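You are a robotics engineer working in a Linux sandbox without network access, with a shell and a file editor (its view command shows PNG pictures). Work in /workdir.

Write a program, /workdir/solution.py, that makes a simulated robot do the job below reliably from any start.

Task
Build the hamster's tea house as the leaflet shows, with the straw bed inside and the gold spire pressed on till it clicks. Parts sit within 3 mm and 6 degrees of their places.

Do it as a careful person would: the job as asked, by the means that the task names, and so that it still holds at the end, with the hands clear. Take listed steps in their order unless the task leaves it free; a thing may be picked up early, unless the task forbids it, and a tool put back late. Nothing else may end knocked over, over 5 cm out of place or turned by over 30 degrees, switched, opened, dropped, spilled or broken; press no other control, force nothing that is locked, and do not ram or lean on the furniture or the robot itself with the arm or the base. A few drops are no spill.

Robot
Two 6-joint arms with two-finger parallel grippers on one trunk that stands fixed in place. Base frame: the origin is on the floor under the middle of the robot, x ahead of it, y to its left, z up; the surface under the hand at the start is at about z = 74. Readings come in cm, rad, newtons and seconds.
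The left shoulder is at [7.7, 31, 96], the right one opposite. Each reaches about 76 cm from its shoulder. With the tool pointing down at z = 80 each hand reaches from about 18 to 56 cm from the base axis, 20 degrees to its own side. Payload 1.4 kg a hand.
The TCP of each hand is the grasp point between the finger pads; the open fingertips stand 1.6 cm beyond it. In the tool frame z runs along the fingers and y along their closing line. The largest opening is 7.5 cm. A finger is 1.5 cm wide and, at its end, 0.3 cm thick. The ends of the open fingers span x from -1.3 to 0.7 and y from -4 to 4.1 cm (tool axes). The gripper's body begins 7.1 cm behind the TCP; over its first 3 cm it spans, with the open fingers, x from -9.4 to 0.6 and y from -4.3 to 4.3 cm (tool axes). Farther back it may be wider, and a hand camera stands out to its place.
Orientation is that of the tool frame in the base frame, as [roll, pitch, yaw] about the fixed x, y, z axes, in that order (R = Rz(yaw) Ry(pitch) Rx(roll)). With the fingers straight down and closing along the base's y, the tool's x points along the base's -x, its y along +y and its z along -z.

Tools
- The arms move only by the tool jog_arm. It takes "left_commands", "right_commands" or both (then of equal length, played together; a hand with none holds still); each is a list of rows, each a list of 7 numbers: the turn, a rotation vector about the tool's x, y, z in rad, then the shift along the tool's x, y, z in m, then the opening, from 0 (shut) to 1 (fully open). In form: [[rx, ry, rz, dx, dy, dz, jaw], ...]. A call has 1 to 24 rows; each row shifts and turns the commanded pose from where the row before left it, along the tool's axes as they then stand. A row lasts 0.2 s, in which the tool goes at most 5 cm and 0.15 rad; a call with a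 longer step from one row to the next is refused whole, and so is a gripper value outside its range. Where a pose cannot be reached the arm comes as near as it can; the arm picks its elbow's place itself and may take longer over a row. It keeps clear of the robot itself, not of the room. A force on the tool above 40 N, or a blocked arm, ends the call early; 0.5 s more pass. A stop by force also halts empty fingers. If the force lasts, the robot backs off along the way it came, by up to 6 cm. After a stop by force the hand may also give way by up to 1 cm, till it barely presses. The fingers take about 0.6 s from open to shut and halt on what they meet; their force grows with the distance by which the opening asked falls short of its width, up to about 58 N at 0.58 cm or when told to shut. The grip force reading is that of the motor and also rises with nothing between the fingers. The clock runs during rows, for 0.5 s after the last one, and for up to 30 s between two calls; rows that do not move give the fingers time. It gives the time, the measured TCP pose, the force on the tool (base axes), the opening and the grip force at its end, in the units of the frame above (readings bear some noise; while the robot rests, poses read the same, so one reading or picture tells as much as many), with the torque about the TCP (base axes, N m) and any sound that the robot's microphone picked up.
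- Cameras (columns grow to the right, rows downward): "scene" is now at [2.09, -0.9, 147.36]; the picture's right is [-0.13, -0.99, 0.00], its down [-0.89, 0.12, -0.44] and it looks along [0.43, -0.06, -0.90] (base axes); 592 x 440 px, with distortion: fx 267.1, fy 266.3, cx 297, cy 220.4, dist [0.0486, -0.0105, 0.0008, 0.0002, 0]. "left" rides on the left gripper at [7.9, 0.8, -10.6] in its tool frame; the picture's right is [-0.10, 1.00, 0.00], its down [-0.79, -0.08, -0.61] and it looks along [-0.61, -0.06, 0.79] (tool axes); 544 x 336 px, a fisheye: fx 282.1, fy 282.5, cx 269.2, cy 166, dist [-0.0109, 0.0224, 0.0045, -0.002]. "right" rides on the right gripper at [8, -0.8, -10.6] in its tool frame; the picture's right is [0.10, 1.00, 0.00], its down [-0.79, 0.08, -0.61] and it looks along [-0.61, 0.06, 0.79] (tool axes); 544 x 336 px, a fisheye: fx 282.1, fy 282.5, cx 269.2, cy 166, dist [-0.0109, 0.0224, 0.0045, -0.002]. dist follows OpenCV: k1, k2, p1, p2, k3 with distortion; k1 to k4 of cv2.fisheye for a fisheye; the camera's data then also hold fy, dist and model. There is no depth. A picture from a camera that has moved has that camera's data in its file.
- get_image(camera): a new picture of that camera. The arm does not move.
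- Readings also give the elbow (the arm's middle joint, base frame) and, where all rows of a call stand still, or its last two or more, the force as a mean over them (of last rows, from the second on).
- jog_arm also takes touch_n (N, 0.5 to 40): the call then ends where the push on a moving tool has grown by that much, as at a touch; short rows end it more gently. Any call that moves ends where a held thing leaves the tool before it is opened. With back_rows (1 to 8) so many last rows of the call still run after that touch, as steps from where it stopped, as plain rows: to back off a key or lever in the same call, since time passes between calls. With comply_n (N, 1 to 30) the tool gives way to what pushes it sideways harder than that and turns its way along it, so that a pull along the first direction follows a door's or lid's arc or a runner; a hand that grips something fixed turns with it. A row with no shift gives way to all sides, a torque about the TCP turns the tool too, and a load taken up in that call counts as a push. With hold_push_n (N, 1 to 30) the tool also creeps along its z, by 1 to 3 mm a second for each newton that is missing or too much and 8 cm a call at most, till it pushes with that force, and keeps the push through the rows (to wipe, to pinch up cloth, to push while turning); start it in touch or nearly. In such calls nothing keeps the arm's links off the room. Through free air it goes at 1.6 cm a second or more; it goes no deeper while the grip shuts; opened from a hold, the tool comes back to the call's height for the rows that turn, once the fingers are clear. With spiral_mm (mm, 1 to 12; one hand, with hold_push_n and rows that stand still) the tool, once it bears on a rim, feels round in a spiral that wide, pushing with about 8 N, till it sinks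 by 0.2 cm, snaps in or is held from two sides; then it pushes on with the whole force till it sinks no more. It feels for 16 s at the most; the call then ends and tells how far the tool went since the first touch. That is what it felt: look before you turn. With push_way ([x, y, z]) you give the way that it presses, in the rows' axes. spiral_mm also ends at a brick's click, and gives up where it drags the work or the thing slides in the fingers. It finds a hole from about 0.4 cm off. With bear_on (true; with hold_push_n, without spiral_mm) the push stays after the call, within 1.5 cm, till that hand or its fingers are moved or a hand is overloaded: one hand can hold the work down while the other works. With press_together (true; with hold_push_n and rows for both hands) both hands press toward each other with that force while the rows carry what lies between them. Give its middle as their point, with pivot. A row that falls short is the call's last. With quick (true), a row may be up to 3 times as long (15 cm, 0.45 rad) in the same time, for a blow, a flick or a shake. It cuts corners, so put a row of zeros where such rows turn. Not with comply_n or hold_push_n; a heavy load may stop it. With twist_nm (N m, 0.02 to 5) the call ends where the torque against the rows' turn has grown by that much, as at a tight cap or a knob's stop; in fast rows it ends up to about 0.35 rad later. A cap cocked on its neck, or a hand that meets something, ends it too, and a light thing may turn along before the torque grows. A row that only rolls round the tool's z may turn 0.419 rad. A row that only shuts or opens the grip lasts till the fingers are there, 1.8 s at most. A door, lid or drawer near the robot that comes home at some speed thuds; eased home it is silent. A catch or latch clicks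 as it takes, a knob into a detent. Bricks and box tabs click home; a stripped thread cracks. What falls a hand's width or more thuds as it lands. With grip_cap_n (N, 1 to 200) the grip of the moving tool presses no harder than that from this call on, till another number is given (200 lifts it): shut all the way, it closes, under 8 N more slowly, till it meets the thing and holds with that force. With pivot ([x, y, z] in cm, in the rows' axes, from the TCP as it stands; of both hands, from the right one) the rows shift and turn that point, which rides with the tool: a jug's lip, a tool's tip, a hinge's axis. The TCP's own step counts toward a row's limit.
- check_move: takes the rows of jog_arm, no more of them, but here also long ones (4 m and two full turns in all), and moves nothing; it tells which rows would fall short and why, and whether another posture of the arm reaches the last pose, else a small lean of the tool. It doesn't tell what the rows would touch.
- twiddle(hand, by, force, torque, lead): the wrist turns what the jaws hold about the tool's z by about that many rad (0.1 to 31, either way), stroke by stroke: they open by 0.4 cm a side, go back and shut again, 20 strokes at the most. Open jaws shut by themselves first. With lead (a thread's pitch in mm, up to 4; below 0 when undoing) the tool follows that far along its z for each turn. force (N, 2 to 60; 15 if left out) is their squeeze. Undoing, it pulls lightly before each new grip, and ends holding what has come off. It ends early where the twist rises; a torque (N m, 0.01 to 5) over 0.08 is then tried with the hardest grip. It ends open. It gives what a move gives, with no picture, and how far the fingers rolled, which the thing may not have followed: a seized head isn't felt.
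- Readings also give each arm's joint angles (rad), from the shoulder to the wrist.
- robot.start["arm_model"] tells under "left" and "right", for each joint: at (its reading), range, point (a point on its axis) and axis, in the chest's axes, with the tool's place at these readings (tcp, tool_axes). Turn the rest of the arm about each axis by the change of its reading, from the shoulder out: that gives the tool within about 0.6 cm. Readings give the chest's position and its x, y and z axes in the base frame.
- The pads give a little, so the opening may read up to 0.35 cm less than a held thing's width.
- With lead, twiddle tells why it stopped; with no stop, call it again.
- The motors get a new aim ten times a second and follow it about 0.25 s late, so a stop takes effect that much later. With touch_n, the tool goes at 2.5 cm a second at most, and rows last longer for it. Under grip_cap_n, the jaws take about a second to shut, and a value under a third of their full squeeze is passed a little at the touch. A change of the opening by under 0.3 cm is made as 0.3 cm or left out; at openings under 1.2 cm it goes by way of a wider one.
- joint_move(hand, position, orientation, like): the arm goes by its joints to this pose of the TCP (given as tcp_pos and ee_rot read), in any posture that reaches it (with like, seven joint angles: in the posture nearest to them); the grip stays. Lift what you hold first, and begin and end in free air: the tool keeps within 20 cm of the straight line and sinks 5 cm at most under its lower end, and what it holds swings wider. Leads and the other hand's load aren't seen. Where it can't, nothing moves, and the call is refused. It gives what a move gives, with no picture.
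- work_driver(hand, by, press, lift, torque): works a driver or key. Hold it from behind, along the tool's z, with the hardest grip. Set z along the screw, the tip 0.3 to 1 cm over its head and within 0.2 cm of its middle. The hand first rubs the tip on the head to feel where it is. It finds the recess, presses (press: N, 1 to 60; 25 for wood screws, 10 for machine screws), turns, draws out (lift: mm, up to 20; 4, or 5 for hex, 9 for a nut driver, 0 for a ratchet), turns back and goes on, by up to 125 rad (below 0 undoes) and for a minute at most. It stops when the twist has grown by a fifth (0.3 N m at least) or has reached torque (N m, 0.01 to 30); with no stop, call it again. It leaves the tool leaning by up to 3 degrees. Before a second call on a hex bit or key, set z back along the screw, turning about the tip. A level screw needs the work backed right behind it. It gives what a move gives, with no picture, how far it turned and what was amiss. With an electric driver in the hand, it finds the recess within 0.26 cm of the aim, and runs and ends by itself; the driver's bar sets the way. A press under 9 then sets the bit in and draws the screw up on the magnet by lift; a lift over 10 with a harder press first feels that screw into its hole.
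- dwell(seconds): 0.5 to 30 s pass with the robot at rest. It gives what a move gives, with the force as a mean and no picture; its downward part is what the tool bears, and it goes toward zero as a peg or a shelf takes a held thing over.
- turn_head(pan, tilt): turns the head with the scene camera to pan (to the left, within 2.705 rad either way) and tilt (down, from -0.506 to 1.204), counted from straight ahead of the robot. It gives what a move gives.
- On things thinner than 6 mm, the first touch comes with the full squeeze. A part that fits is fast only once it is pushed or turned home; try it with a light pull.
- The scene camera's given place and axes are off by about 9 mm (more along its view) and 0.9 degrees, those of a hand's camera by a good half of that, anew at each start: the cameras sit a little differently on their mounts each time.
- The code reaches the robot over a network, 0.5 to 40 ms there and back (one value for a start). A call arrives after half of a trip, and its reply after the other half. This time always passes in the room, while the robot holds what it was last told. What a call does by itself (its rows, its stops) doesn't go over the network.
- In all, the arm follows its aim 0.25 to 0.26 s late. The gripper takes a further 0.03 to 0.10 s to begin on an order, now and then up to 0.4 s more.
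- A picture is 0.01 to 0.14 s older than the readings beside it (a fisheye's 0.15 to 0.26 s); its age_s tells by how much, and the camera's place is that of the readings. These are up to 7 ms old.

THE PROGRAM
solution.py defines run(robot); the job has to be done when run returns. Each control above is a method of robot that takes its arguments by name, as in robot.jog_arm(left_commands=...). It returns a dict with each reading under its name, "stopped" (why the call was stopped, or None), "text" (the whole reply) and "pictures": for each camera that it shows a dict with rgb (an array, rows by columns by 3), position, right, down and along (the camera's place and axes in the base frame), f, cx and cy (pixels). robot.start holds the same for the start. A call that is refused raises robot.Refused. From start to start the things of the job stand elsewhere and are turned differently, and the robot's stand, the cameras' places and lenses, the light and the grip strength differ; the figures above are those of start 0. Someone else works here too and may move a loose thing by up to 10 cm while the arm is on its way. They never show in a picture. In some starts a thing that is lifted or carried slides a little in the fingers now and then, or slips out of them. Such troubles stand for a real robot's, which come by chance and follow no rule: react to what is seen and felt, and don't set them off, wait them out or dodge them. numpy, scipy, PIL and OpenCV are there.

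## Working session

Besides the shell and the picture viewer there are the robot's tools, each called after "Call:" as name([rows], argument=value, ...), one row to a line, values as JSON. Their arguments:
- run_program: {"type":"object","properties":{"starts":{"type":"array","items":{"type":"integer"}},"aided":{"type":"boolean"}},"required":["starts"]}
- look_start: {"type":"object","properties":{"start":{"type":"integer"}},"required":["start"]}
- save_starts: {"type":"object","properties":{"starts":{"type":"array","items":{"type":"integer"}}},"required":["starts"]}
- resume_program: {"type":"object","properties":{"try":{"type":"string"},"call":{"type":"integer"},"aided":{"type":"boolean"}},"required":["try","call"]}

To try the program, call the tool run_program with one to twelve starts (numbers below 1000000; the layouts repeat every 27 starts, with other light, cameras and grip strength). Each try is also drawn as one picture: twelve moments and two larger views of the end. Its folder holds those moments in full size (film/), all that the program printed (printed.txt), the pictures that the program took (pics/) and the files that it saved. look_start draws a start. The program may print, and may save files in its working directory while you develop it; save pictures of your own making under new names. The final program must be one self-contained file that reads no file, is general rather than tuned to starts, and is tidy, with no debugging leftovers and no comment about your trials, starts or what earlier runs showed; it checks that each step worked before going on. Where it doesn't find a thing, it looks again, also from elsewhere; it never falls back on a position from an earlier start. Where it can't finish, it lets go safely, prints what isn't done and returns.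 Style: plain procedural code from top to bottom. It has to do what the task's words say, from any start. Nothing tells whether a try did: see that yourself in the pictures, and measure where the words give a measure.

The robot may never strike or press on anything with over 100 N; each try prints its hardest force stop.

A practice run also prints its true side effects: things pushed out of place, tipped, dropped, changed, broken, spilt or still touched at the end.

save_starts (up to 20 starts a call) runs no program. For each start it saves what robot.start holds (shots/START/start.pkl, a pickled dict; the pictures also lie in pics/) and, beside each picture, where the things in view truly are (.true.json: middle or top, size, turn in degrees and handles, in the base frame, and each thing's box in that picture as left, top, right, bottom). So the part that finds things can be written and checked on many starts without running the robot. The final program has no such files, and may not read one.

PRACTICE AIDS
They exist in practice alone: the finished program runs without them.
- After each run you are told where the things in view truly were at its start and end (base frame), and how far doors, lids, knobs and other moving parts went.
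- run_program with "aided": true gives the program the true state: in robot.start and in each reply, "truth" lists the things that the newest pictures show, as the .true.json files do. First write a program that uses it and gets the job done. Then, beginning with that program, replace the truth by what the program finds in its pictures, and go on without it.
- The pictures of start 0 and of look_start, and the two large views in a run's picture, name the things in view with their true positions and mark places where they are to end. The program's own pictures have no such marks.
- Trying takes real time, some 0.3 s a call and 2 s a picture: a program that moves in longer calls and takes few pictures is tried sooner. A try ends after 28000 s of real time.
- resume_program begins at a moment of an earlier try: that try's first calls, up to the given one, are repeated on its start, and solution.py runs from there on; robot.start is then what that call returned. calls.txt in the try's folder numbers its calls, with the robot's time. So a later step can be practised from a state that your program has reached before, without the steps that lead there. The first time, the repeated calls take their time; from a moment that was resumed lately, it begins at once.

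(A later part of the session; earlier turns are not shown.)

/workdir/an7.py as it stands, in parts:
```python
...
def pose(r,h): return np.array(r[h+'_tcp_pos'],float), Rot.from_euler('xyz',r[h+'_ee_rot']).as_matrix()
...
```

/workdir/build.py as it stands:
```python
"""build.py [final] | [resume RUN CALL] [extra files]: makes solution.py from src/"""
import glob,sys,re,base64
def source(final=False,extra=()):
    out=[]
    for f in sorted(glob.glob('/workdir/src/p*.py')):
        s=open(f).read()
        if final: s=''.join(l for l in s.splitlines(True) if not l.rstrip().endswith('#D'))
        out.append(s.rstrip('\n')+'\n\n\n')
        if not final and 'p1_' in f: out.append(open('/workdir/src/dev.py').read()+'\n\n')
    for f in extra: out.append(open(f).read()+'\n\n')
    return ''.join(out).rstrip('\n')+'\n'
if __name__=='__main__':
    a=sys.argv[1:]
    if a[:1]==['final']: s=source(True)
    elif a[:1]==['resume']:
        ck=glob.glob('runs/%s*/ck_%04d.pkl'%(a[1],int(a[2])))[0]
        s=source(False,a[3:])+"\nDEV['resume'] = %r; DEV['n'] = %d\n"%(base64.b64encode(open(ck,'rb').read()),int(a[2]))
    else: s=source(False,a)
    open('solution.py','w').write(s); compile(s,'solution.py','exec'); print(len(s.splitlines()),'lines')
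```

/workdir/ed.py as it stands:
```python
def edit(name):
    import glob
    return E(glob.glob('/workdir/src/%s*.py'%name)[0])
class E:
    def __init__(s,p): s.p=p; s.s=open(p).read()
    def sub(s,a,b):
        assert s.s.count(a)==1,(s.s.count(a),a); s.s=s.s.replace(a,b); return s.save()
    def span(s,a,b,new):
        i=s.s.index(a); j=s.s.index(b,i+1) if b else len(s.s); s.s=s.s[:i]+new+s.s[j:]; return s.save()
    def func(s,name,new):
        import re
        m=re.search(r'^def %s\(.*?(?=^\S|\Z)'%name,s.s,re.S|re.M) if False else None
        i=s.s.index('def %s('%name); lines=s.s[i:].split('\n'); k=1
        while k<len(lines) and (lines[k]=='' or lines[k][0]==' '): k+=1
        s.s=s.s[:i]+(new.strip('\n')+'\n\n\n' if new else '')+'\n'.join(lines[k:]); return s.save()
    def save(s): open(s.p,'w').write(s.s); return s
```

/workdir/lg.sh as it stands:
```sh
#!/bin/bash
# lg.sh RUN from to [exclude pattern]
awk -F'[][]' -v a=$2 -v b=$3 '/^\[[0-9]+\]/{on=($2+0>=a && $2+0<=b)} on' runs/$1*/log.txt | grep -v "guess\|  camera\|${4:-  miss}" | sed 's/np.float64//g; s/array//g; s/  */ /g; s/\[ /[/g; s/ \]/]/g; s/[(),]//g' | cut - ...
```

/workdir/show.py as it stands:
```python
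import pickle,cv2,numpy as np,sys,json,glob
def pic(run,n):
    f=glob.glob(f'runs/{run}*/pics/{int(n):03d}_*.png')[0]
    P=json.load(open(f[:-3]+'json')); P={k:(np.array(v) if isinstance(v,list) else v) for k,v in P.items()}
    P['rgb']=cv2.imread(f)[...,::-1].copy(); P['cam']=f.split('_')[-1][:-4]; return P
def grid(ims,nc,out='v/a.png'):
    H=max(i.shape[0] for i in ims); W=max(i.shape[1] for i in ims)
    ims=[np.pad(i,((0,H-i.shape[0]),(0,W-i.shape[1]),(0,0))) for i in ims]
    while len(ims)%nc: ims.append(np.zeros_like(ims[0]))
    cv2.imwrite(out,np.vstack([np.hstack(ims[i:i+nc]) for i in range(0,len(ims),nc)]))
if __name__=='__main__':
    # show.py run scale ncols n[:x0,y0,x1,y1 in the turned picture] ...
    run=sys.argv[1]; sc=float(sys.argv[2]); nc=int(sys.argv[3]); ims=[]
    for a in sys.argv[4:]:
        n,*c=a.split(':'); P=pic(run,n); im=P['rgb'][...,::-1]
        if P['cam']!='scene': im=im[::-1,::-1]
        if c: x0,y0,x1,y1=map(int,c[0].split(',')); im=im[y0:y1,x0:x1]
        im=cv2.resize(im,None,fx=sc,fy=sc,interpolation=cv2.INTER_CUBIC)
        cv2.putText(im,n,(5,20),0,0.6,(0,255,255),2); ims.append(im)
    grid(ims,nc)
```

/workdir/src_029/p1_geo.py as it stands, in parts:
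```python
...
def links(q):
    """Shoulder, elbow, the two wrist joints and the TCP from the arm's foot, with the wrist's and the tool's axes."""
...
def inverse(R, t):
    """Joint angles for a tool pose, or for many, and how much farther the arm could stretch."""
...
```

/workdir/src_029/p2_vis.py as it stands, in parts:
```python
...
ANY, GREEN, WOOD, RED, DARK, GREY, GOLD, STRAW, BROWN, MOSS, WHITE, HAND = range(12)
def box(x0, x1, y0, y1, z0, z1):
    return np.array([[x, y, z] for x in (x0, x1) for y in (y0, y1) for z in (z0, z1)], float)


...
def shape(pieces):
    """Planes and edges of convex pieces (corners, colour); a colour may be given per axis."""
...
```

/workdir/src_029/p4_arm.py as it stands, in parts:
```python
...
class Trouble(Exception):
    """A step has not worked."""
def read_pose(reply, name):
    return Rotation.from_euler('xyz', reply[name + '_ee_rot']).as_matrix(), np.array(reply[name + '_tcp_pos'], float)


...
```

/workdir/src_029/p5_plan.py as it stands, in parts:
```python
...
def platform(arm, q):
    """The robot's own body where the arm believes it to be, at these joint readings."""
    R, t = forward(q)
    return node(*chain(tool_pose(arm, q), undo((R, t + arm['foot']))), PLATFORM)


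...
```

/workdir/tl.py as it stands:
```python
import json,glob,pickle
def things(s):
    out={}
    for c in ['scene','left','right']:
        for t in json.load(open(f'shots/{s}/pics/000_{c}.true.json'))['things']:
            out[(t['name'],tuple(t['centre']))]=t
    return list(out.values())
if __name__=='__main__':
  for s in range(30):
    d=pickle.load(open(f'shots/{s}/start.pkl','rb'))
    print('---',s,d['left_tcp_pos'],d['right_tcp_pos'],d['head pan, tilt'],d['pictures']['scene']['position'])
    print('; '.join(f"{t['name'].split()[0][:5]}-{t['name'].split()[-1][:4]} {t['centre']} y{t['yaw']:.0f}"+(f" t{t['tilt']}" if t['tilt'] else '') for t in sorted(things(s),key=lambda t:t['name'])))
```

```bash
cd /workdir && grep -n "STOP\|TROUBLE\|=====\|watch\|plan " runs/029_start22/log.txt | tail -30 | cut -c1-330; echo; grep -n "STOP\|TROUBLE\|=====\|watch\|plan " runs/029_start78/log.txt | tail -30 | cut -c1-330
```

```text
1469:[834] STOP left None ["left hand out of reach, approached as far as the arm can: row 2 (row 2: the arm would meet the robot's body; short by 0.5 cm and 0.017 rad)"]
1470:[835] TROUBLE the left arm was stopped on its way
1477:[840] watch t [-31.17   2.58  24.12] r [ 19.3 146.8  -5.6]
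1478:[841] STOP left None ["left hand out of reach, approached as far as the arm can: row 2 (row 2: the arm would meet the robot's body; short by 0.6 cm and 0.017 rad)"]
1479:[843] STOP left None ["left hand out of reach, approached as far as the arm can: row 2 (row 2: the arm would meet the robot's body; short by 0.5 cm and 0.017 rad)"]
1480:[845] STOP left None ["left hand out of reach, approached as far as the arm can: row 2 (row 2: the arm would meet the robot's body; short by 0.6 cm and 0.017 rad)"]
1481:[846] TROUBLE the left arm was stopped on its way
1488:[851] watch t [-31.17   2.58  24.12] r [ 19.3 146.8  -5.6]
1489:[852] STOP left None ["left hand out of reach, approached as far as the arm can: row 2 (row 2: the arm would meet the robot's body; short by 0.5 cm and 0.017 rad)"]
1490:[854] STOP left None ["left hand out of reach, approached as far as the arm can: row 2 (row 2: the arm would meet the robot's body; short by 0.5 cm and 0.017 rad)"]
1491:[856] STOP left None ["left hand out of reach, approached as far as the arm can: row 2 (row 2: the arm would meet the robot's body; short by 0.5 cm and 0.017 rad)"]
1492:[857] TROUBLE the left arm was stopped on its way
1499:[863] watch t [-23.75  -9.44  27.93] r [ 57.2 138.1 -16.5]
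1500:[864] STOP left None ["left hand out of reach, approached as far as the arm can: row 1 (row 1: the arm would meet the robot's body; short by 0.6 cm and 0.017 rad)"]
1501:[866] STOP left None ["left hand out of reach, approached as far as the arm can: row 1 (row 1: the arm would meet the robot's body; short by 0.5 cm and 0.017 rad)"]
1502:[868] STOP left None ["left hand out of reach, approached as far as the arm can: row 1 (row 1: the arm would meet the robot's body; short by 0.5 cm and 0.017 rad)"]
1503:[869] TROUBLE the left arm was stopped on its way
1510:[875] watch t [-31.17   2.58  24.12] r [ 19.3 146.8  -5.6]
1511:[876] STOP left None ["left hand out of reach, approached as far as the arm can: row 2 (row 2: the arm would meet the robot's body; short by 0.4 cm and 0.017 rad)"]
1512:[878] STOP left None ["left hand out of reach, approached as far as the arm can: row 2 (row 2: the arm would meet the robot's body; short by 0.5 cm and 0.017 rad)"]
1513:[880] STOP left None ["left hand out of reach, approached as far as the arm can: row 2 (row 2: the arm would meet the robot's body; short by 0.6 cm and 0.017 rad)"]
1514:[881] TROUBLE the left arm was stopped on its way
1526:    arms = watch(arm, seat)
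1527:  File "solution.py", line 1783, in watch
1528:    travel(watcher, pose)
1536:[885] watch t [-22.33 -11.27  19.14] r [ 53.5 129.1 -20.6]
1537:[886] STOP left None ["left hand out of reach, approached as far as the arm can: row 1 (row 1: the arm would meet the robot's body; short by 1.7 cm and 0.035 rad)"]
1538:[888] STOP left None ["left hand out of reach, approached as far as the arm can: row 1 (row 1: the arm would meet the robot's body; short by 1.6 cm and 0.035 rad)"]
1539:[890] STOP left None ["left hand out of reach, approached as far as the arm can: row 1 (row 1: the arm would meet the robot's body; short by 1.6 cm and 0.035 rad)"]
1545:[899] ===== end robot t 1139.50 real 1484.41 cpu 122.90

1379:[760] STOP left None ["left hand out of reach, approached as far as the arm can: row 1 (row 1: the arm would meet the robot's body; short by 1.4 cm and 0.052 rad)"]
1380:[761] TROUBLE the left arm was stopped on its way
1387:[767] watch t [-30.79   2.52  23.74] r [ 19.2 146.1  -5.7]
1388:[768] STOP left None ["left hand out of reach, approached as far as the arm can: row 1 (row 1: the arm would meet the robot's body; short by 0.9 cm and 0.017 rad)"]
1389:[770] STOP left None ["left hand out of reach, approached as far as the arm can: row 1 (row 1: the arm would meet the robot's body; short by 1.1 cm and 0.017 rad)"]
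1390:[772] STOP left None ["left hand out of reach, approached as far as the arm can: row 1 (row 1: the arm would meet the robot's body; short by 0.9 cm and 0.017 rad)"]
1391:[773] TROUBLE the left arm was stopped on its way
1398:[778] watch t [-30.79   2.52  23.74] r [ 19.2 146.1  -5.7]
1399:[779] STOP left None ["left hand out of reach, approached as far as the arm can: row 1 (row 1: the arm would meet the robot's body; short by 0.9 cm and 0.017 rad)"]
1400:[781] STOP left None ["left hand out of reach, approached as far as the arm can: row 1 (row 1: the arm would meet the robot's body; short by 1.0 cm and 0.017 rad)"]
1401:[783] STOP left None ["left hand out of reach, approached as far as the arm can: row 1 (row 1: the arm would meet the robot's body; short by 1.0 cm and 0.017 rad)"]
1402:[784] TROUBLE the left arm was stopped on its way
1409:[790] watch t [-31.78  -6.88  21.79] r [ 53.2 128.5 -20.8]
1410:[791] STOP left None ["left hand out of reach, approached as far as the arm can: row 1 (row 1: the arm would meet the robot's body; short by 1.6 cm and 0.052 rad)"]
1411:[793] STOP left None ["left hand out of reach, approached as far as the arm can: row 1 (row 1: the arm would meet the robot's body; short by 1.5 cm and 0.052 rad)"]
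1412:[795] STOP left None ["left hand out of reach, approached as far as the arm can: row 1 (row 1: the arm would meet the robot's body; short by 1.6 cm and 0.052 rad)"]
1413:[796] TROUBLE the left arm was stopped on its way
1420:[802] watch t [-30.79   2.52  23.74] r [ 19.2 146.1  -5.7]
1421:[803] STOP left None ["left hand out of reach, approached as far as the arm can: row 1 (row 1: the arm would meet the robot's body; short by 1.0 cm and 0.017 rad)"]
1422:[805] STOP left None ["left hand out of reach, approached as far as the arm can: row 1 (row 1: the arm would meet the robot's body; short by 0.8 cm and 0.017 rad)"]
1423:[807] STOP left None ["left hand out of reach, approached as far as the arm can: row 1 (row 1: the arm would meet the robot's body; short by 1.0 cm and 0.017 rad)"]
1424:[808] TROUBLE the left arm was stopped on its way
1436:    arms = watch(arm, seat)
1437:  File "solution.py", line 1783, in watch
1438:    travel(watcher, pose)
1446:[812] watch t [-31.78  -6.88  21.79] r [ 53.2 128.5 -20.8]
1447:[813] STOP left None ["left hand out of reach, approached as far as the arm can: row 1 (row 1: the arm would meet the robot's body; short by 1.6 cm and 0.052 rad)"]
1448:[815] STOP left None ["left hand out of reach, approached as far as the arm can: row 1 (row 1: the arm would meet the robot's body; short by 1.5 cm and 0.052 rad)"]
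1449:[817] STOP left None ["left hand out of reach, approached as far as the arm can: row 1 (row 1: the arm would meet the robot's body; short by 1.5 cm and 0.052 rad)"]
1455:[826] ===== end robot t 1056.30 real 1413.54 cpu 120.11
```

View /workdir/runs/029_start22/film.png

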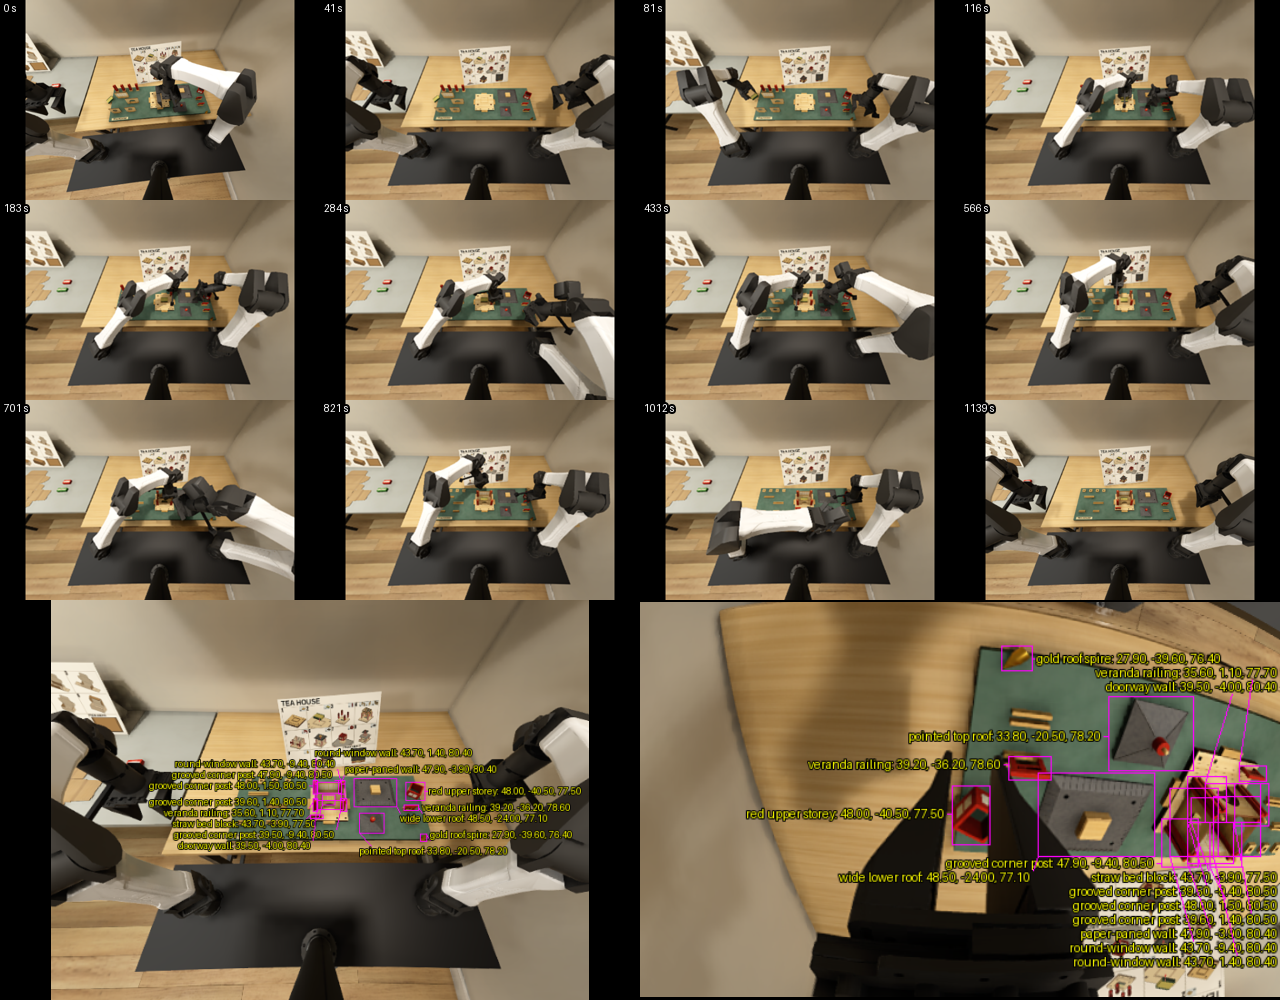

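```bash
cd /workdir && cat off.py; cat > b1.py <<'EOF'
import glob,pickle,re,sys
import numpy as np
import build
exec(build.source())
for f in sorted(glob.glob('runs/*/rec.pkl')):
    try: rec=pickle.load(open(f,'rb'))
    except Exception as e: continue
    last=None
    for n,name,k,r in rec:
        if isinstance(r,dict) and "robot's body" in r.get('text',''):
            for side,h in ((1,'left'),(-1,'right')):
                if h+'_commands' in k:
                    R,t=read_pose(r,h); foot=np.array([6,30*side,96.]); q=inverse(R,t-foot)[0]
                    L=links(q)
                    s=' '.join(str((L[i]+foot).round(0)) for i in (1,2,3,4))
                    if s!=last: print(f.split('/')[1],n,h,'q',q.round(2),s,'z',R[:,2].round(2),'x',R[:,0].round(2))
                    last=s
EOF
python3 b1.py | cut -c1-230 | awk '{k=$1; c[k]++; if (c[k]<=4) print}'
```

```text
import sys,pickle,glob,json,time
import build
exec(compile(build.source(),'sol','exec'))
from show import grid
cv2.setNumThreads(1)
DEV['dir']='/workdir/v'; DEV['snaps']=False
class Start:
    class Refused(Exception): pass
    def __init__(s,n): s.start=pickle.load(open(f'shots/{n}/start.pkl','rb'))
from tl import things as truth_things
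def floor_of(s):
    T=truth_things(s)
    for t in T:
        if 'floor' in t['name']: return t['centre'][:2]
    for t in T:
        if 'doorway' in t['name']: return [round(t['centre'][0]+.8,1),round(t['centre'][1]-21.5,1)]
    for t in T:
        if 'paper' in t['name']: return [round(t['centre'][0]-5.2,1),round(t['centre'][1]-30,1)]
    p=[t['centre'] for t in T if 'railing' in t['name']]
    return [round(max(c[0] for c in p)+2.5,1),round(p[0][1]+32.5,1)]
NAMES=dict(bed='straw',wide_roof='wide',storey='storey',top_roof='pointed',spire='spire')
def true_of(s,key):
    F=np.r_[floor_of(s),75.7]
    for t in truth_things(s):
        if NAMES[key] in t['name']: return np.array(t['centre'])-F,t['yaw'],t['tilt']
class Diverged(Exception): pass
def rundir(run): return glob.glob(f'/workdir/runs/{run}*')[0]
def load_rec(run):
    d=rundir(run); rec=pickle.load(open(d+'/rec.pkl','rb'))
    files=sorted(glob.glob(d+'/pics/*.png'),key=lambda f:int(f.split('/')[-1].split('_')[0]))
    first=[f for f in files if f.split('/')[-1].startswith('000_')]; rest_=[f for f in files if f not in first]; k=0
    for n,name,kw,r in rec:
        if isinstance(r,dict):
            for c,p in r['pictures'].items():
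                if name=='start': p['file']=([f for f in first if c in f.split('/')[-1]] or [None])[0]
                elif k<len(rest_):
                    while k<len(rest_)-1 and not (c in rest_[k].split('/')[-1] and np.allclose(json.load(open(rest_[k][:-3]+'json'))['position'],p['position'])): k+=1
                    p['file']=rest_[k]; k+=1
    return {n:(name,kw,r) for n,name,kw,r in rec}
def with_rgb(r):
    r=dict(r); r['pictures']={c:dict(p,rgb=cv2.imread(p['file'])[...,::-1].copy()) for c,p in r['pictures'].items() if p.get('file')}; return r
class Replay:
    class Refused(Exception): pass
    def __init__(s,run,n=0):
        s.rec=load_rec(run); s.start=with_rgb(s.rec[min(s.rec)][2]); DEV['n']=n
    def __getattr__(s,name):
        def call(**k):
            DEV['n']+=1
            if DEV['n'] not in s.rec or s.rec[DEV['n']][0]!=name: raise Diverged(DEV['n'],name)
            r=s.rec[DEV['n']][2]
            if isinstance(r,str): raise s.Refused(r)
            return with_rgb(r)
        return call
def restore(run,n):
    S.clear(); S.update(loads(open(rundir(run)+'/ck_%04d.pkl'%n,'rb').read())); S['robot']=Replay(run,n); return S['robot']
def view_at(n):
    """the picture of call n on the present state's camera"""
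    r=with_rgb(S['robot'].rec[n][2]); c,p=list(r['pictures'].items())[0]
    return make_view(p,c,S['scene'] if c=='scene' else S['arms'][c=='right']['eye'])
import types
def replay(run,n,stop,fn):
    """replays fn from checkpoint n; gives (views,lines) of the snap at call `stop`"""
    restore(run,n); got={}
    class Done(Exception): pass
    def sn(views,lines,label=''):
        if DEV['n']>=stop: got.update(views=views,lines=lines); raise Done
    g=globals(); old=g['snap']; g['snap']=sn
    try: fn()
    except Done: pass
    g['snap']=old
    return got['views'],got['lines']
def wire(im,view,things,sc,col=(0,255,255)):
    for th in things:
        R,t=world(th); m=th['model']
        for a,b in m['points'][m['edges']]:
            p=(project(view,np.linspace(a,b,6)@R.T+t)+.5)*sc-.5
            if view['lens']['model']=='fisheye': p=np.array(im.shape[1::-1])-1-p
            cv2.polylines(im,[np.round(p*16).astype('i4')],False,col,1,cv2.LINE_AA,4)
    return im
def nextstep(): install(*steps()[S['next']])
def pts(make,g): return np.vstack([c for c,_ in make(g)])
def bundle(G,jobs,free,keys,reach=4,sig=.3,spacing=3):
    allth={id(t):t for j in jobs for t in j[1]}.values()
    L=gather(jobs,free,reach,spacing); cols=np.zeros((len(L['job']),len(keys))); cache={}
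    for j,(v,things,wanted) in enumerate(jobs):
        for k,th in enumerate(things):
            m=(L['job']==j)&(L['number']==k)
            if not m.any() or 'make' not in th: continue
            if id(th['make']) not in cache:
                p0=pts(th['make'],G); cache[id(th['make'])]=[(pts(th['make'],{**G,key:G[key]+.01})-p0)/.01 for key in keys]
            e=th['model']['edges'][L['edge'][m]]; s=L['share'][m][:,None]; R=world(th)[0]
            for c,d in enumerate(cache[id(th['make'])]):
                if not d.any(): continue
                D=(d[e[:,0]]*(1-s)+d[e[:,1]]*s)@R.T
                cols[m,c]=((project(v,L['point'][m]+1e-3*D)-L['pixel'][m])*L['normal'][m]).sum(1)*1e3*sig
    L['slopes']=np.hstack([L['slopes'],cols])
    start=np.concatenate([t['step'] for t in free]+[np.zeros(len(keys))])
    step,firm=settle(L,start,np.zeros_like(start),(reach/2,reach/3,reach/3,reach/4))
    for k,t in enumerate(free): set_step(t,(start+step)[6*k:6*k+6])
    sd=np.sqrt(np.diag(np.linalg.inv(firm)))[6*len(free):]*sig
    for c,key in enumerate(keys): G[key]+=step[6*len(free)+c]*sig
    remake(G,allth)
    print('met',L['met'][L['clear']].mean().round(3),'rms',L['miss'][L['met']].std().round(3),' '.join('%s=%.2f(%.2f)'%(k,G[k],e) for k,e in zip(keys,sd)))
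    return L
def remake(G,things):
    sh={}
    for th in things:
        if 'make' in th:
            if id(th['make']) not in sh: sh[id(th['make'])]=shape(th['make'](G))
            th['model']=sh[id(th['make'])]
def collect(run,n,stop,fn=None):
    """replays from checkpoint n; gives frozen (n, views, things) of each look up to call `stop`"""
    restore(run,n); got=[]
    class Done(Exception): pass
    def sn(views,lines,label=''):
        th=[dict(node(*world(t),t['model']),kind=t.get('kind'),fixed=t.get('fixed'),held=t['parent'] is not None) for t in sights()]
        got.append((DEV['n'],[dict(node(*world(v)),lens=v['lens'],rgb=v['rgb'].astype('f2')) for v in views],th))
        if DEV['n']>=stop: raise Done
    g=globals(); old=g['snap']; g['snap']=sn
    try: (fn or nextstep)()
    except (Done,Diverged,Trouble) as e: print(run,n,'ended',DEV['n'],type(e).__name__,e)
    g['snap']=old
    return got
def thaw(v):
    v['rgb']=v['rgb'].astype('f4'); v['maps']=colour_maps(v['rgb']); return vTraceback (most recent call last):
  File "/workdir/b1.py", line 9, in <module>
    for n,name,k,r in rec:
        ^^^^^^^^^^
ValueError: too many values to unpack (expected 4)
```

```bash
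cd /workdir && sed -i 's/    for n,name,k,r in rec:/    if len(rec[0])!=4: continue\n    for n,name,k,r in rec:/' b1.py && python3 b1.py | cut -c1-230 | awk '{k=$1; c[k]++; if (c[k]<=5) print}'; grep -n "" runs/029_start22/log.txt | sed -n '1375,1400p;1529,1545p' | cut -c1-260
```

```text
014_start0 27 left q [-0.9   0.27  2.28  0.47 -0.14 -0.86] [ 12.  23. 121.] [ 23.   8. 104.] [24.  8. 97.] [24.  9. 80.] z [-0.03 -0.18 -0.98] x [ 0.19  0.96 -0.18]
016_start0 36 left q [-0.86  0.24  2.38  0.32 -0.22 -0.91] [ 11.  24. 122.] [ 23.  10. 103.] [24.  9. 96.] [24.  9. 79.] z [-0.04 -0.29 -0.96] x [ 0.21  0.93 -0.29]
016_start0 210 right q [ 0.58 -0.7   2.37  0.99 -0.11 -0.09] [ -7. -38. 116.] [ 14. -25. 120.] [ 17. -23. 113.] [ 21. -22.  97.] z [ 0.45  0.16 -0.88] x [-0.78 -0.41 -0.48]
016_start0 214 right q [ 0.6  -0.72  2.37  0.98 -0.12 -0.1 ] [ -7. -39. 116.] [ 14. -25. 120.] [ 17. -23. 113.] [ 21. -21.  97.] z [ 0.46  0.18 -0.87] x [-0.77 -0.4  -0.49]
025_start60 38 left q [-0.57  0.24  2.19  1.17 -0.26 -0.95] [ 13.  26. 122.] [ 30.  14. 107.] [ 28.  16. 100.] [19. 21. 86.] z [-0.5   0.01 -0.87] x [-0.09  0.99  0.07]
025_start60 42 left q [-0.57  0.24  2.19  1.17 -0.26 -0.95] [ 13.  25. 122.] [ 30.  14. 107.] [ 28.  16. 100.] [19. 21. 86.] z [-0.5   0.02 -0.87] x [-0.09  0.99  0.07]
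025_start60 51 left q [-0.59  0.2   2.2   1.15 -0.24 -0.92] [ 12.  26. 122.] [ 29.  14. 108.] [ 27.  16. 101.] [19. 21. 86.] z [-0.46  0.02 -0.89] x [-0.1   0.99  0.07]
025_start60 55 left q [-0.59  0.21  2.2   1.15 -0.24 -0.92] [ 12.  26. 122.] [ 30.  14. 108.] [ 27.  16. 101.] [19. 21. 86.] z [-0.46  0.02 -0.89] x [-0.09  0.99  0.07]
025_start60 66 left q [-0.59  0.2   2.2   1.15 -0.24 -0.92] [ 12.  26. 122.] [ 29.  14. 108.] [ 27.  16. 101.] [19. 21. 86.] z [-0.46  0.02 -0.89] x [-0.1   0.99  0.07]
025_start87 45 left q [-0.59  0.21  2.19  1.15 -0.25 -0.92] [ 12.  26. 122.] [ 30.  14. 108.] [ 27.  16. 101.] [19. 21. 86.] z [-0.46  0.01 -0.89] x [-0.1   0.99  0.07]
025_start87 62 left q [-0.58  0.2   2.21  1.15 -0.24 -0.93] [ 12.  26. 122.] [ 30.  15. 108.] [ 27.  16. 101.] [19. 21. 86.] z [-0.46  0.02 -0.89] x [-0.1   0.99  0.07]
025_start87 71 left q [-0.59  0.21  2.19  1.16 -0.25 -0.92] [ 12.  26. 122.] [ 30.  14. 108.] [ 27.  16. 101.] [19. 21. 87.] z [-0.46  0.01 -0.89] x [-0.1   0.99  0.07]
025_start87 73 left q [-0.59  0.21  2.19  1.16 -0.25 -0.93] [ 12.  26. 122.] [ 30.  14. 108.] [ 27.  16. 101.] [19. 21. 86.] z [-0.47  0.02 -0.89] x [-0.09  0.99  0.07]
025_start87 123 left q [-0.59  0.22  2.18  1.16 -0.24 -0.93] [ 12.  26. 122.] [ 30.  14. 108.] [ 27.  16. 101.] [19. 20. 87.] z [-0.46  0.02 -0.89] x [-0.09  0.99  0.07]
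029_start22 748 left q [-1.53  0.04  1.73  1.19  0.47  1.23] [  6.  27. 122.] [  7.   2. 123.] [  7.   0. 116.] [11. -1. 99.] z [ 0.46 -0.14 -0.88] x [-0.85  0.22 -0.48]
029_start22 750 left q [-1.53  0.04  1.73  1.19  0.47  1.23] [  6.  27. 122.] [  7.   2. 123.] [  7.   1. 116.] [11. -1. 99.] z [ 0.46 -0.14 -0.88] x [-0.85  0.22 -0.48]
029_start22 763 left q [-1.53  0.04  1.73  1.2   0.47  1.23] [  6.  27. 122.] [  7.   2. 123.] [  7.   0. 116.] [11. -1. 99.] z [ 0.46 -0.13 -0.88] x [-0.85  0.22 -0.48]
029_start22 784 left q [-1.52  0.05  1.73  1.16  0.47  1.19] [  6.  27. 122.] [  7.   1. 123.] [  8.  -0. 116.] [12. -2. 99.] z [ 0.46 -0.16 -0.87] x [-0.84  0.23 -0.49]
029_start22 830 left q [-1.49  0.06  1.69  1.22  0.46  1.21] [  6.  26. 122.] [  8.   1. 124.] [  8.   0. 117.] [ 12.  -1. 100.] z [ 0.45 -0.12 -0.88] x [-0.86  0.21 -0.47]
029_start62 797 left q [-1.55  0.03  1.74  1.15  0.53  1.21] [  6.  27. 122.] [  7.   2. 123.] [  7.   0. 116.] [ 12.  -1. 100.] z [ 0.51 -0.17 -0.84] x [-0.81  0.22 -0.54]
029_start62 799 left q [-1.55  0.03  1.74  1.15  0.53  1.22] [  6.  27. 122.] [  7.   2. 123.] [  7.   0. 116.] [ 12.  -2. 100.] z [ 0.51 -0.17 -0.84] x [-0.81  0.22 -0.54]
029_start62 801 left q [-1.55  0.03  1.74  1.15  0.53  1.21] [  6.  27. 122.] [  7.   2. 123.] [  7.   0. 116.] [ 11.  -2. 100.] z [ 0.51 -0.18 -0.84] x [-0.81  0.22 -0.54]
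029_start62 812 left q [-1.55  0.04  1.74  1.15  0.53  1.21] [  6.  27. 122.] [  7.   2. 123.] [  7.   0. 116.] [ 12.  -2. 100.] z [ 0.51 -0.17 -0.84] x [-0.81  0.23 -0.54]
029_start62 819 left q [-1.55  0.04  1.74  1.15  0.53  1.21] [  6.  27. 122.] [  7.   2. 123.] [  7.   0. 116.] [ 11.  -2. 100.] z [ 0.51 -0.17 -0.84] x [-0.81  0.23 -0.54]
029_start78 722 left q [-1.59  0.06  1.74  1.11  0.49  1.11] [  6.  27. 122.] [  5.   1. 123.] [  5.  -0. 115.] [10. -2. 99.] z [ 0.47 -0.21 -0.86] x [-0.78  0.35 -0.51]
029_start78 756 left q [-1.59  0.06  1.74  1.13  0.49  1.12] [  6.  26. 122.] [  5.   1. 123.] [  5.  -0. 115.] [10. -2. 99.] z [ 0.47 -0.2  -0.86] x [-0.78  0.35 -0.51]
1375:[759] STOP left None ["left hand out of reach, approached as far as the arm can: row 2 (row 2: the arm would meet the robot's body; short by 0.5 cm and 0.0 rad)"]
1376:[761] STOP left None ["left hand out of reach, approached as far as the arm can: row 2 (row 2: the arm would meet the robot's body; short by 0.6 cm and 0.017 rad)"]
1377:[763] STOP left None ["left hand out of reach, approached as far as the arm can: row 2 (row 2: the arm would meet the robot's body; short by 0.6 cm and 0.017 rad)"]
1378:[764] TROUBLE the left arm was stopped on its way
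1379:[765] right follow 3 dq [ 0. -1.  5. -7. -0. -0.] t [-6.62 -5.07  8.84]
1380:[767]     widen 12 1 8.00 0.73 [-0.   -0.42  0.47  0.16 -0.46 -0.15]
1381:[767]     widen 1 1 12 0.87 [-0.07  0.1   0.23  0.2  -0.05 -0.06]
1382:[767] look [('right', np.float64(0.73), array([-0.  , -0.03,  0.02,  0.  , -0.06, -0.04]))]
1383:[767]   part railing 0.86 [-0.01  0.01  0.04  0.11 -0.01 -0.1 ] t [-6.59 -4.86  5.23] r [ 0.5 -0.7  0.7]
1384:[768] right follow 5 dq [  1.  -0. -12.   8.   2.   4.] t [-6.51 -4.98  7.12]
1385:[769] watch t [-31.17   2.58  24.12] r [ 19.3 146.8  -5.6]
1386:[770] STOP left None ["left hand out of reach, approached as far as the arm can: row 2 (row 2: the arm would meet the robot's body; short by 0.5 cm and 0.017 rad)"]
1387:[772] STOP left None ["left hand out of reach, approached as far as the arm can: row 2 (row 2: the arm would meet the robot's body; short by 0.4 cm and 0.017 rad)"]
1388:[774] STOP left None ["left hand out of reach, approached as far as the arm can: row 2 (row 2: the arm would meet the robot's body; short by 0.5 cm and 0.017 rad)"]
1389:[775] TROUBLE the left arm was stopped on its way
1390:[776] right follow 3 dq [ 0. -5.  3. -1. -0. -0.] t [-6.54 -5.01  9.19]
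1391:[778]     widen 12 1 8.00 0.71 [ 0.22 -0.01  0.16 -0.13  0.19 -0.02]
1392:[778]     widen 1 1 12 0.89 [-0.08  0.24  0.21  0.05  0.04 -0.11]
1393:[778] look [('right', np.float64(0.71), array([ 0.02,  0.  ,  0.01, -0.01, -0.02, -0.  ]))]
1394:[778]   part railing 0.87 [-0.02  0.01  0.04  0.08  0.07 -0.04] t [-6.52 -4.77  5.54] r [ 0.2 -0.4  0.3]
1395:[780] right follow 35 dq [ 5.  2. -3.  3. -2. 10.] t [ -2.54 -32.17   6.69]
1396:[781] watch t [-22.33 -11.27  19.14] r [ 53.5 129.1 -20.6]
1397:[782] STOP left None ["left hand out of reach, approached as far as the arm can: row 1 (row 1: the arm would meet the robot's body; short by 0.6 cm and 0.017 rad)"]
1398:[784] STOP left None ["left hand out of reach, approached as far as the arm can: row 1 (row 1: the arm would meet the robot's body; short by 0.4 cm and 0.017 rad)"]
1399:[786] left follow 9 dq [ -2. -11.   9.  -2.   2.   3.] t [-22.43 -11.11  19.33]
1400:[789]     widen 12 1 12.22 0.83 [-0.21 -0.41 -2.34 -0.11 -1.56 -1.26]
1529:    ~~~~~~^^^^^^^^^^^^^^^
1530:  File "solution.py", line 1062, in travel
1531:    raise Trouble('the %s arm was stopped on its way' % arm['name'])
1532:<run_path>.Trouble: the left arm was stopped on its way
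1533:
1534:[882] right follow 3 dq [ 0. -1.  3. -2.  1. -1.] t [-6.91 -5.17  8.85]
1535:[884] right follow 35 dq [ 4.  1. -2.  1. -0.  6.] t [ -2.49 -32.13   6.77]
1536:[885] watch t [-22.33 -11.27  19.14] r [ 53.5 129.1 -20.6]
1537:[886] STOP left None ["left hand out of reach, approached as far as the arm can: row 1 (row 1: the arm would meet the robot's body; short by 1.7 cm and 0.035 rad)"]
1538:[888] STOP left None ["left hand out of reach, approached as far as the arm can: row 1 (row 1: the arm would meet the robot's body; short by 1.6 cm and 0.035 rad)"]
1539:[890] STOP left None ["left hand out of reach, approached as far as the arm can: row 1 (row 1: the arm would meet the robot's body; short by 1.6 cm and 0.035 rad)"]
1540:[892] right follow 3 dq [-0.  1. -3.  1. -2. -1.] t [ -2.46 -32.2    8.74]
1541:[893] right follow 6 dq [ 0. -3.  1. 11. -0.  1.] t [ -2.74 -32.14   5.07]
1542:[896] right follow 6 dq [-0. -3.  7. -4. -0.  0.] t [ -2.92 -32.14   8.96]
1543:[897] left follow 20 dq [ -1. -11.  -1.   2.   2.   1.] t [-16.52  48.49  23.32]
1544:[898] right follow 18 dq [ 4. -6.  0.  1. -1. -5.] t [-15.09 -40.67  23.2 ]
1545:[899] ===== end robot t 1139.50 real 1484.41 cpu 122.90
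```

```bash
cd /workdir && cat > e1.py <<'EOF'
from ed import edit
edit('p3').sub("PLATFORM = shape([(box(-30, 17.7, -43, 43, 50, 91.5), ANY)])  # in the robot's frame, with the margin that it keeps",
"# The trunk and the head's mast in the robot's frame, with the margin that the arms keep from them.\nTRUNK = shape([(box(-30, 17.7, -43, 43, 50, 91.5), ANY), (box(-30, 6, -7, 7, 50, 150), ANY)])")
p5=edit('p5')
p5.sub("def platform(arm, q):","def trunk(arm, q):").sub("PLATFORM)","TRUNK)").sub("[platform(arm, q)]","[trunk(arm, q)]")
p5.sub('''    raise Trouble('the %s arm was stopped on its way' % arm['name'])''','''    arm['barred'].append(goal[1])
    raise Trouble('the %s arm was stopped on its way' % arm['name'])''')
p5.sub('''                    cost += 0.3 * abs(slope - np.radians(slopes[0]))
''','''                    cost += 0.3 * abs(slope - np.radians(slopes[0]))
                    cost += sum(np.linalg.norm(pose[1] - barred) < 8 for barred in arm['barred'])
''')
edit('p4').sub("tool=tool, seen_at=q,","tool=tool, seen_at=q, barred=[],")
EOF
python3 e1.py; grep -n "platform\|PLATFORM" src/*.py *.py | grep -v solution | head; ./lg.sh 029_start14 855 1010 'miss \|widen\|follow\|guess' 200 | head -120
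```

```text
an13.py:18:        P,r,b=hand_points(arm,q,7.5); c=outside(PLATFORM,P)-r; i=c.argmin(); R,t=tool_pose(arm,q)
e1.py:2:edit('p3').sub("PLATFORM = shape([(box(-30, 17.7, -43, 43, 50, 91.5), ANY)])  # in the robot's frame, with the margin that it keeps",
e1.py:5:p5.sub("def platform(arm, q):","def trunk(arm, q):").sub("PLATFORM)","TRUNK)").sub("[platform(arm, q)]","[trunk(arm, q)]")
t20.py:14:            if clearance(a,b+d,[platform(arm,q)]).min()<0: break
[856] look ['right' 0.76 [-0.06 -0.02 -0.1  -0.23 0.04 -0.2] 'left' 0.78 [-0.03 -0.02 -0.01 -0.  -0.02 0.03]]
[856] part wide roof 0.76 [-0.01 -0. 0.01 0.03 -0.22 -0.04] t [1.67 -0.05 8.69] r [0.1 -1. 0.1]
[856] lowered 0.94 [-0.17 0.05 -0.94 -0.08 1.03 -0.06]
[861] look ['right' 0.79 [0.06 0.02 -0.05 0.06 -0.01 0.04] 'left' 0.73 [0.  0.03 0.  0.  -0.01 0.02]]
[861] part wide roof 0.75 [0.01 0. -0.01 -0.13 0.15 -0.02] t [1.65 -0.1 9.64] r [-0.1 -0.7 0.2]
[861] line up False 0 [-0.09 0.17 -0.44 0.43 0.38 -0.18]
[870] look ['right' 0.78 [-0.1  -0.07 -0.03 -0.18 0.18 -0.01] 'left' 0.78 [-0.01 0.03 -0.02 -0.04 -0.01 0.03]]
[870] part wide roof 0.75 [-0.01 -0.01 0.02 0.26 -1.24 0.19] t [1.41 -0.07 9.32] r [-0. -1. -0.2]
[870] line up False 1 [0.17 0.13 -0.12 0.4 0.69 0.21]
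[877] look ['right' 0.8 [0.31 -0.21 0.06 0.14 -0.15 -0.38] 'left' 0.77 [-0.01 0.01 -0.  -0.02 -0.03 0.]]
[877] part wide roof 0.75 [-0. -0. 0. 0.08 0. 0.03] t [1.91 -0.14 9.41] r [0.4 -1.4 -0.5]
[877] line up False 2 [-0.34 0.21 -0.21 -0.04 1.11 0.55]
[883] look ['right' 0.81 [-0.08 0.05 -0.02 -0.01 0.05 0.1] 'left' 0.77 [-0.  0.  -0.  -0.01 -0.02 0.]]
[883] part wide roof 0.78 [-0. -0. -0. 0.14 -0.05 0.02] t [1.41 0.03 9.12] r [0.6 0. 0.2]
[883] line up False 3 [0.15 0.05 0.08 -0.27 -0.33 -0.16]
[887] look ['right' 0.82 [-0.02 0.01 -0.02 -0.03 0.02 0.02] 'left' 0.78 [0.  -0.  -0.  -0.01 -0.02 -0.02]]
[887] part wide roof 0.76 [0. 0. -0. 0.05 -0. 0.01] t [1.53 0.04 9.18] r [0.7 -0.3 -0.]
[887] line up False 4 [0.04 0.03 0.02 -0.29 -0.02 0.01]
[887] lower 1.43 [-0.02 -0.04 -1.43 -0.66 0.3 0.01] F [0.6 0.9 0.2]
[888] lower 1.29 [-0.03 0.11 -1.29 -0.4 0.08 0.12] F [-4.6 -5.1 -2.6]
[889] lower 1.12 [0.01 -0. -1.12 -0.68 -0.24 -0.14] F [-3.6 -4.5 -2.1]
[890] lower 0.99 [0.02 0.02 -0.99 -0.59 -0.32 -0.14] F [-4.4 -5.4 -0.9]
[891] lower 0.84 [0.07 0.07 -0.84 -0.45 -0.44 -0.14] F [2.2 1.7 0.0]
[892] lower 0.90 [-0.03 -0.05 -0.9 -0.74 -0.2 -0.14] F [3.8 4.9 1.8]
[893] lower 0.85 [-0.07 -0.09 -0.85 -0.85 -0.1 -0.14] F [5.4 6.5 1.9]
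[894] lower 0.82 [-0.11 -0.14 -0.82 -1.01 -0. -0.1] F [3.1 3.7 2.2]
[895] lower 0.80 [-0.07 -0.12 -0.8 -0.96 -0.1 -0.1] F [-0.8 -2.9 -0.1]
[896] lower 0.78 [-0.04 -0.08 -0.78 -0.88 -0.18 -0.08] F [-1.3 -2.1 0.2]
[897] lower 0.79 [-0.06 -0.1 -0.79 -0.92 -0.14 -0.08] F [-0.5 -0.3 0.5]
[901] look ['right' 0.76 [-0.1  0.05 0.08 0.11 0.02 0.14] 'left' 0.76 [-0.02 -0.03 0.03 0.02 -0.02 0.01]]
[901] part wide roof 0.80 [0. 0. 0. -0.03 0.19 0.03] t [1.43 0.16 8.61] r [1. 0.4 0.2]
[901] lowered 0.86 [0.07 -0.16 -0.86 -1.03 -0.39 -0.22]
[906] look ['right' 0.81 [0.01 0.03 -0.07 -0.03 -0.05 0.05] 'left' 0.73 [0.01 0.  -0.01 0.02 0.02 0.02]]
[906] part wide roof 0.79 [-0.01 0. -0.02 -0.15 -0.19 -0.06] t [1.4 0.16 9.69] r [0.9 0.3 0.4]
[906] line up False 0 [0.24 -0.03 -0.49 -0.54 -0.67 -0.37]
[910] look ['right' 0.78 [0.01 0.01 -0.01 -0.01 0.01 0.02] 'left' 0.79 [0.  -0.  -0.01 -0.01 0.02 0.01]]
[910] part wide roof 0.77 [0.01 0. 0.01 0.07 0.2 0.03] t [1.5 0.02 9.04] r [0.4 0.4 0.]
[910] line up False 1 [0.14 0.1 0.16 -0. -0.73 -0.05]
[914] look ['right' 0.81 [0.  -0.  0.01 0.04 -0.01 -0.] 'left' 0.78 [0.  0.  -0.  -0.01 -0.  -0.]]
[914] part wide roof 0.77 [-0. -0. 0. 0.04 -0.07 -0.] t [1.66 0.16 9.11] r [0.7 0. -0.]
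[914] line up False 2 [-0.02 -0.03 0.09 -0.31 -0.32 0.01]
[914] lower 1.36 [-0.08 -0.1 -1.36 -0.68 -0. 0.01] F [-0.1 0.1 -0.7]
[915] lower 1.01 [-0.01 -0.06 -1.01 -0.43 -0.29 -0.05] F [-4.1 -3.8 -1.7]
[916] lower 0.74 [0.08 0.04 -0.74 -0.08 -0.59 -0.05] F [-4.3 -5.9 -1.3]
[917] lower 0.61 [0.1 0.07 -0.61 0.04 -0.68 -0.04] F [-3.1 -4.6 0.3]
[918] lower 0.42 [0.08 0.07 -0.42 0.12 -0.71 -0.02] F [-4.2 -5.1 -0.9]
[919] lower 0.00 [0.06 0.04 -0. 0.23 -0.81 -0.02] F [-4.7 -5.3 0.3]
[922] look ['right' 0.77 [0.02 -0.02 0.01 0.03 -0.06 -0.05] 'left' 0.79 [0.01 -0.02 -0.03 -0.03 0.01 -0.02]]
[922] part wide roof 0.86 [0. 0. -0.01 0.03 -0.05 0.03] t [1.55 0.01 7.8] r [-0.2 0.7 -0.1]
[922] lowered 0.05 [-0.05 -0.01 -0.05 0.16 -0.67 0.06]
[928] look ['right' 0.81 [0.05 0.05 0.31 0.21 -0.24 -0.01] 'left' 0.79 [-0.  0.02 -0.  -0.01 0.01 0.02]]
[928] part wide roof 0.83 [0.06 0.01 -0.06 -0.02 -0.17 -0.11] t [1.56 0.01 7.69] r [-0. -0.2 -0.1]
[928] placed 0.83 [-0.06 -0.01 0.06 0.02 0.17 0.11]
[928] ===== step 12 storey robot t 1125.50 real 1546.24 cpu 154.62
[928] plan right 2.78 open 7.20 lean 31.98 t [13.99 -39.63 1.91] r [16.7 148.6 15.9] to t [1.56 0.01 8.89] r [-0.2 -0.1 89.9] 1.7 0
[933] look ['right' 0.88 [-0.01 -0.24 0.02 0.17 0.02 -0.46]]
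[933] part storey 0.98 [0.13 -0.27 0.04 2.76 -3.97 3.68] t [13.85 -39.18 -0.4] r [23.1 -5. 86.5]
[933] find storey 1.00 t [13.85 -39.18 -0.4] r [23.2 -5.1 86.5]
[936] look ['right' 0.9 [-0.  -0.28 -0.07 -0.01 0.  -0.18]]
[936] part storey 0.92 [-0.02 -0.28 -0.01 -0.03 0.45 -0.35] t [13.83 -39.46 -0.41] r [23.4 -4.8 86.1]
[939] gap 4.94 force 29.50
[942] watch t [-3.74 19.66 16.26] r [75.1 97.8 -45.5]
[947] look ['right' 0.78 [-0.7  0.55 -0.21 -0.33 0.28 0.88] 'left' 0.77 [-0.05 0.2  -0.02 -0.02 0.11 0.25]]
[947] part storey 0.84 [0.36 0. 0.53 -0.03 -6.12 -0.07] t [0.9 1.14 12.02] r [-3.9 -5.1 91.5]
[947] line up False 0 [0.21 -1.61 -1.2 -0.45 5.26 -1.71]
[947] TROUBLE the seat is out of reach with this grip
[950] look ['right' 0.86 [0.03 -0.02 0.1  0.09 -0.1  -0.01]]
[950] part storey 0.90 [-0.01 0.01 0.04 0.03 0.22 -0.11] t [0.93 1.13 13.24] r [-3.7 -6.5 91.5]
[954] look ['right' 0.89 [0.15 -0.26 0.09 0.27 -0.04 -0.47]]
[954] part storey 0.99 [0.22 -0.01 0.26 0.27 -1.96 -0.05] t [3.99 -32.15 1.18] r [-1. -1.4 89.3]
[960] lower 0.42 [0.1 0. -0.42 -0.11 -0.4 -0.29] F [-0.3 0.7 -3.0]
[961] lower 0.57 [-0.33 -0.09 -0.57 -0.32 0.56 -0.29] F [2.2 1.3 0.8]
[962] lower 0.51 [-0.32 -0.05 -0.51 -0.33 0.49 -0.26] F [1.0 0.2 0.3]
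[963] lower 0.40 [-0.28 -0.03 -0.4 -0.31 0.38 -0.24] F [1.3 -0.1 0.0]
[964] lower 0.37 [-0.26 -0.03 -0.37 -0.3 0.32 -0.24] F [1.4 0.1 -0.4]
[965] lower 0.32 [-0.25 -0.03 -0.32 -0.3 0.29 -0.27] F [1.0 -0.4 0.0]
[966] lower 0.20 [-0.21 0.02 -0.2 -0.26 0.15 -0.23] F [0.7 1.4 -0.2]
[967] lower 0.20 [-0.21 0.02 -0.2 -0.26 0.15 -0.22] F [1.1 0.9 0.8]
[968] lower 0.20 [-0.21 0.02 -0.2 -0.25 0.14 -0.22] F [-0.8 -0.5 -0.1]
[969] lower 0.20 [-0.21 0.03 -0.2 -0.25 0.15 -0.19] F [0.2 0.1 0.9]
[970] lower 0.20 [-0.21 0.03 -0.2 -0.24 0.15 -0.19] F [0.1 -0.5 1.1]
[971] lower 0.20 [-0.21 0.03 -0.2 -0.24 0.15 -0.19] F [-0.6 -0.1 -2.1]
[972] lower 0.18 [-0.2 0.03 -0.18 -0.24 0.13 -0.19] F [-2.4 0.6 1.2]
[978] look ['right' 0.85 [0.09 0.15 0.06 0.08 -0.2  0.2]]
[978] part storey 0.99 [0.08 0.12 0.01 -0.05 -0.19 -0.] t [4.28 -31.92 0.01] r [-0.2 -0.1 90.2]
[978] find storey 0.99 t [4.28 -31.92 0.01] r [-0.2 -0.1 90.2]
[978] plan right 4.11 open 7.20 lean 44.93 t [4.27 -32.17 2.46] r [-101.1 100.6 41.6] to t [1.56 0.01 8.89] r [-0. -0.2 -0.1] 1.7 0
[983] look ['right' 0.66 [0.03 0.2  -0.04 0.01 -0.45 -0.1]]
[983] part storey 0.94 [0.04 0.05 0.01 0.29 -0. 0.23] t [4.32 -31.86 0.02] r [0. -0.3 90.4]
[983] find storey 0.96 t [4.32 -31.86 0.02] r [0. -0.3 90.4]
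[986] look ['right' 0.65 [0.04 0.04 -0.01 -0.01 -0.08 0.02]]
[986] part storey 0.92 [-0.01 0.01 0.01 0.31 -0. 0.17] t [4.3 -31.85 0.03] r [0.3 -0.6 90.6]
[991] gap 4.93 force 30.20
[995] watch t [-3.74 19.66 16.26] r [75.1 97.8 -45.5]
[1000] look ['right' 0.82 [-0.18 -0.13 -0.21 -0.7  0.17 0.22] 'left' 0.77 [0.1  0.07 0.12 0.09 -0.32 0.08]]
[1000] part storey 0.85 [0.25 0. 0.17 0.22 -1.93 -0.06] t [0.99 0.18 12.31] r [-0.2 -1.6 0.6]
[1000] line up False 0 [0.62 -0.1 -1.27 0.53 1.12 -0.77]
[1008] look ['right' 0.83 [0.31 -0.28 -0.01 0.09 -0.01 -0.45] 'left' 0.78 [-0.01 0.  0.01 0.01 0.01 0.01]]
[1008] part storey 0.86 [-0. 0. 0. 0.07 0.04 -0.02] t [1.98 -0.16 10.96] r [0.7 -0.3 -0.5]
[1008] line up False 1 [-0.37 0.23 0.08 -0.36 -0.21 0.37]
```

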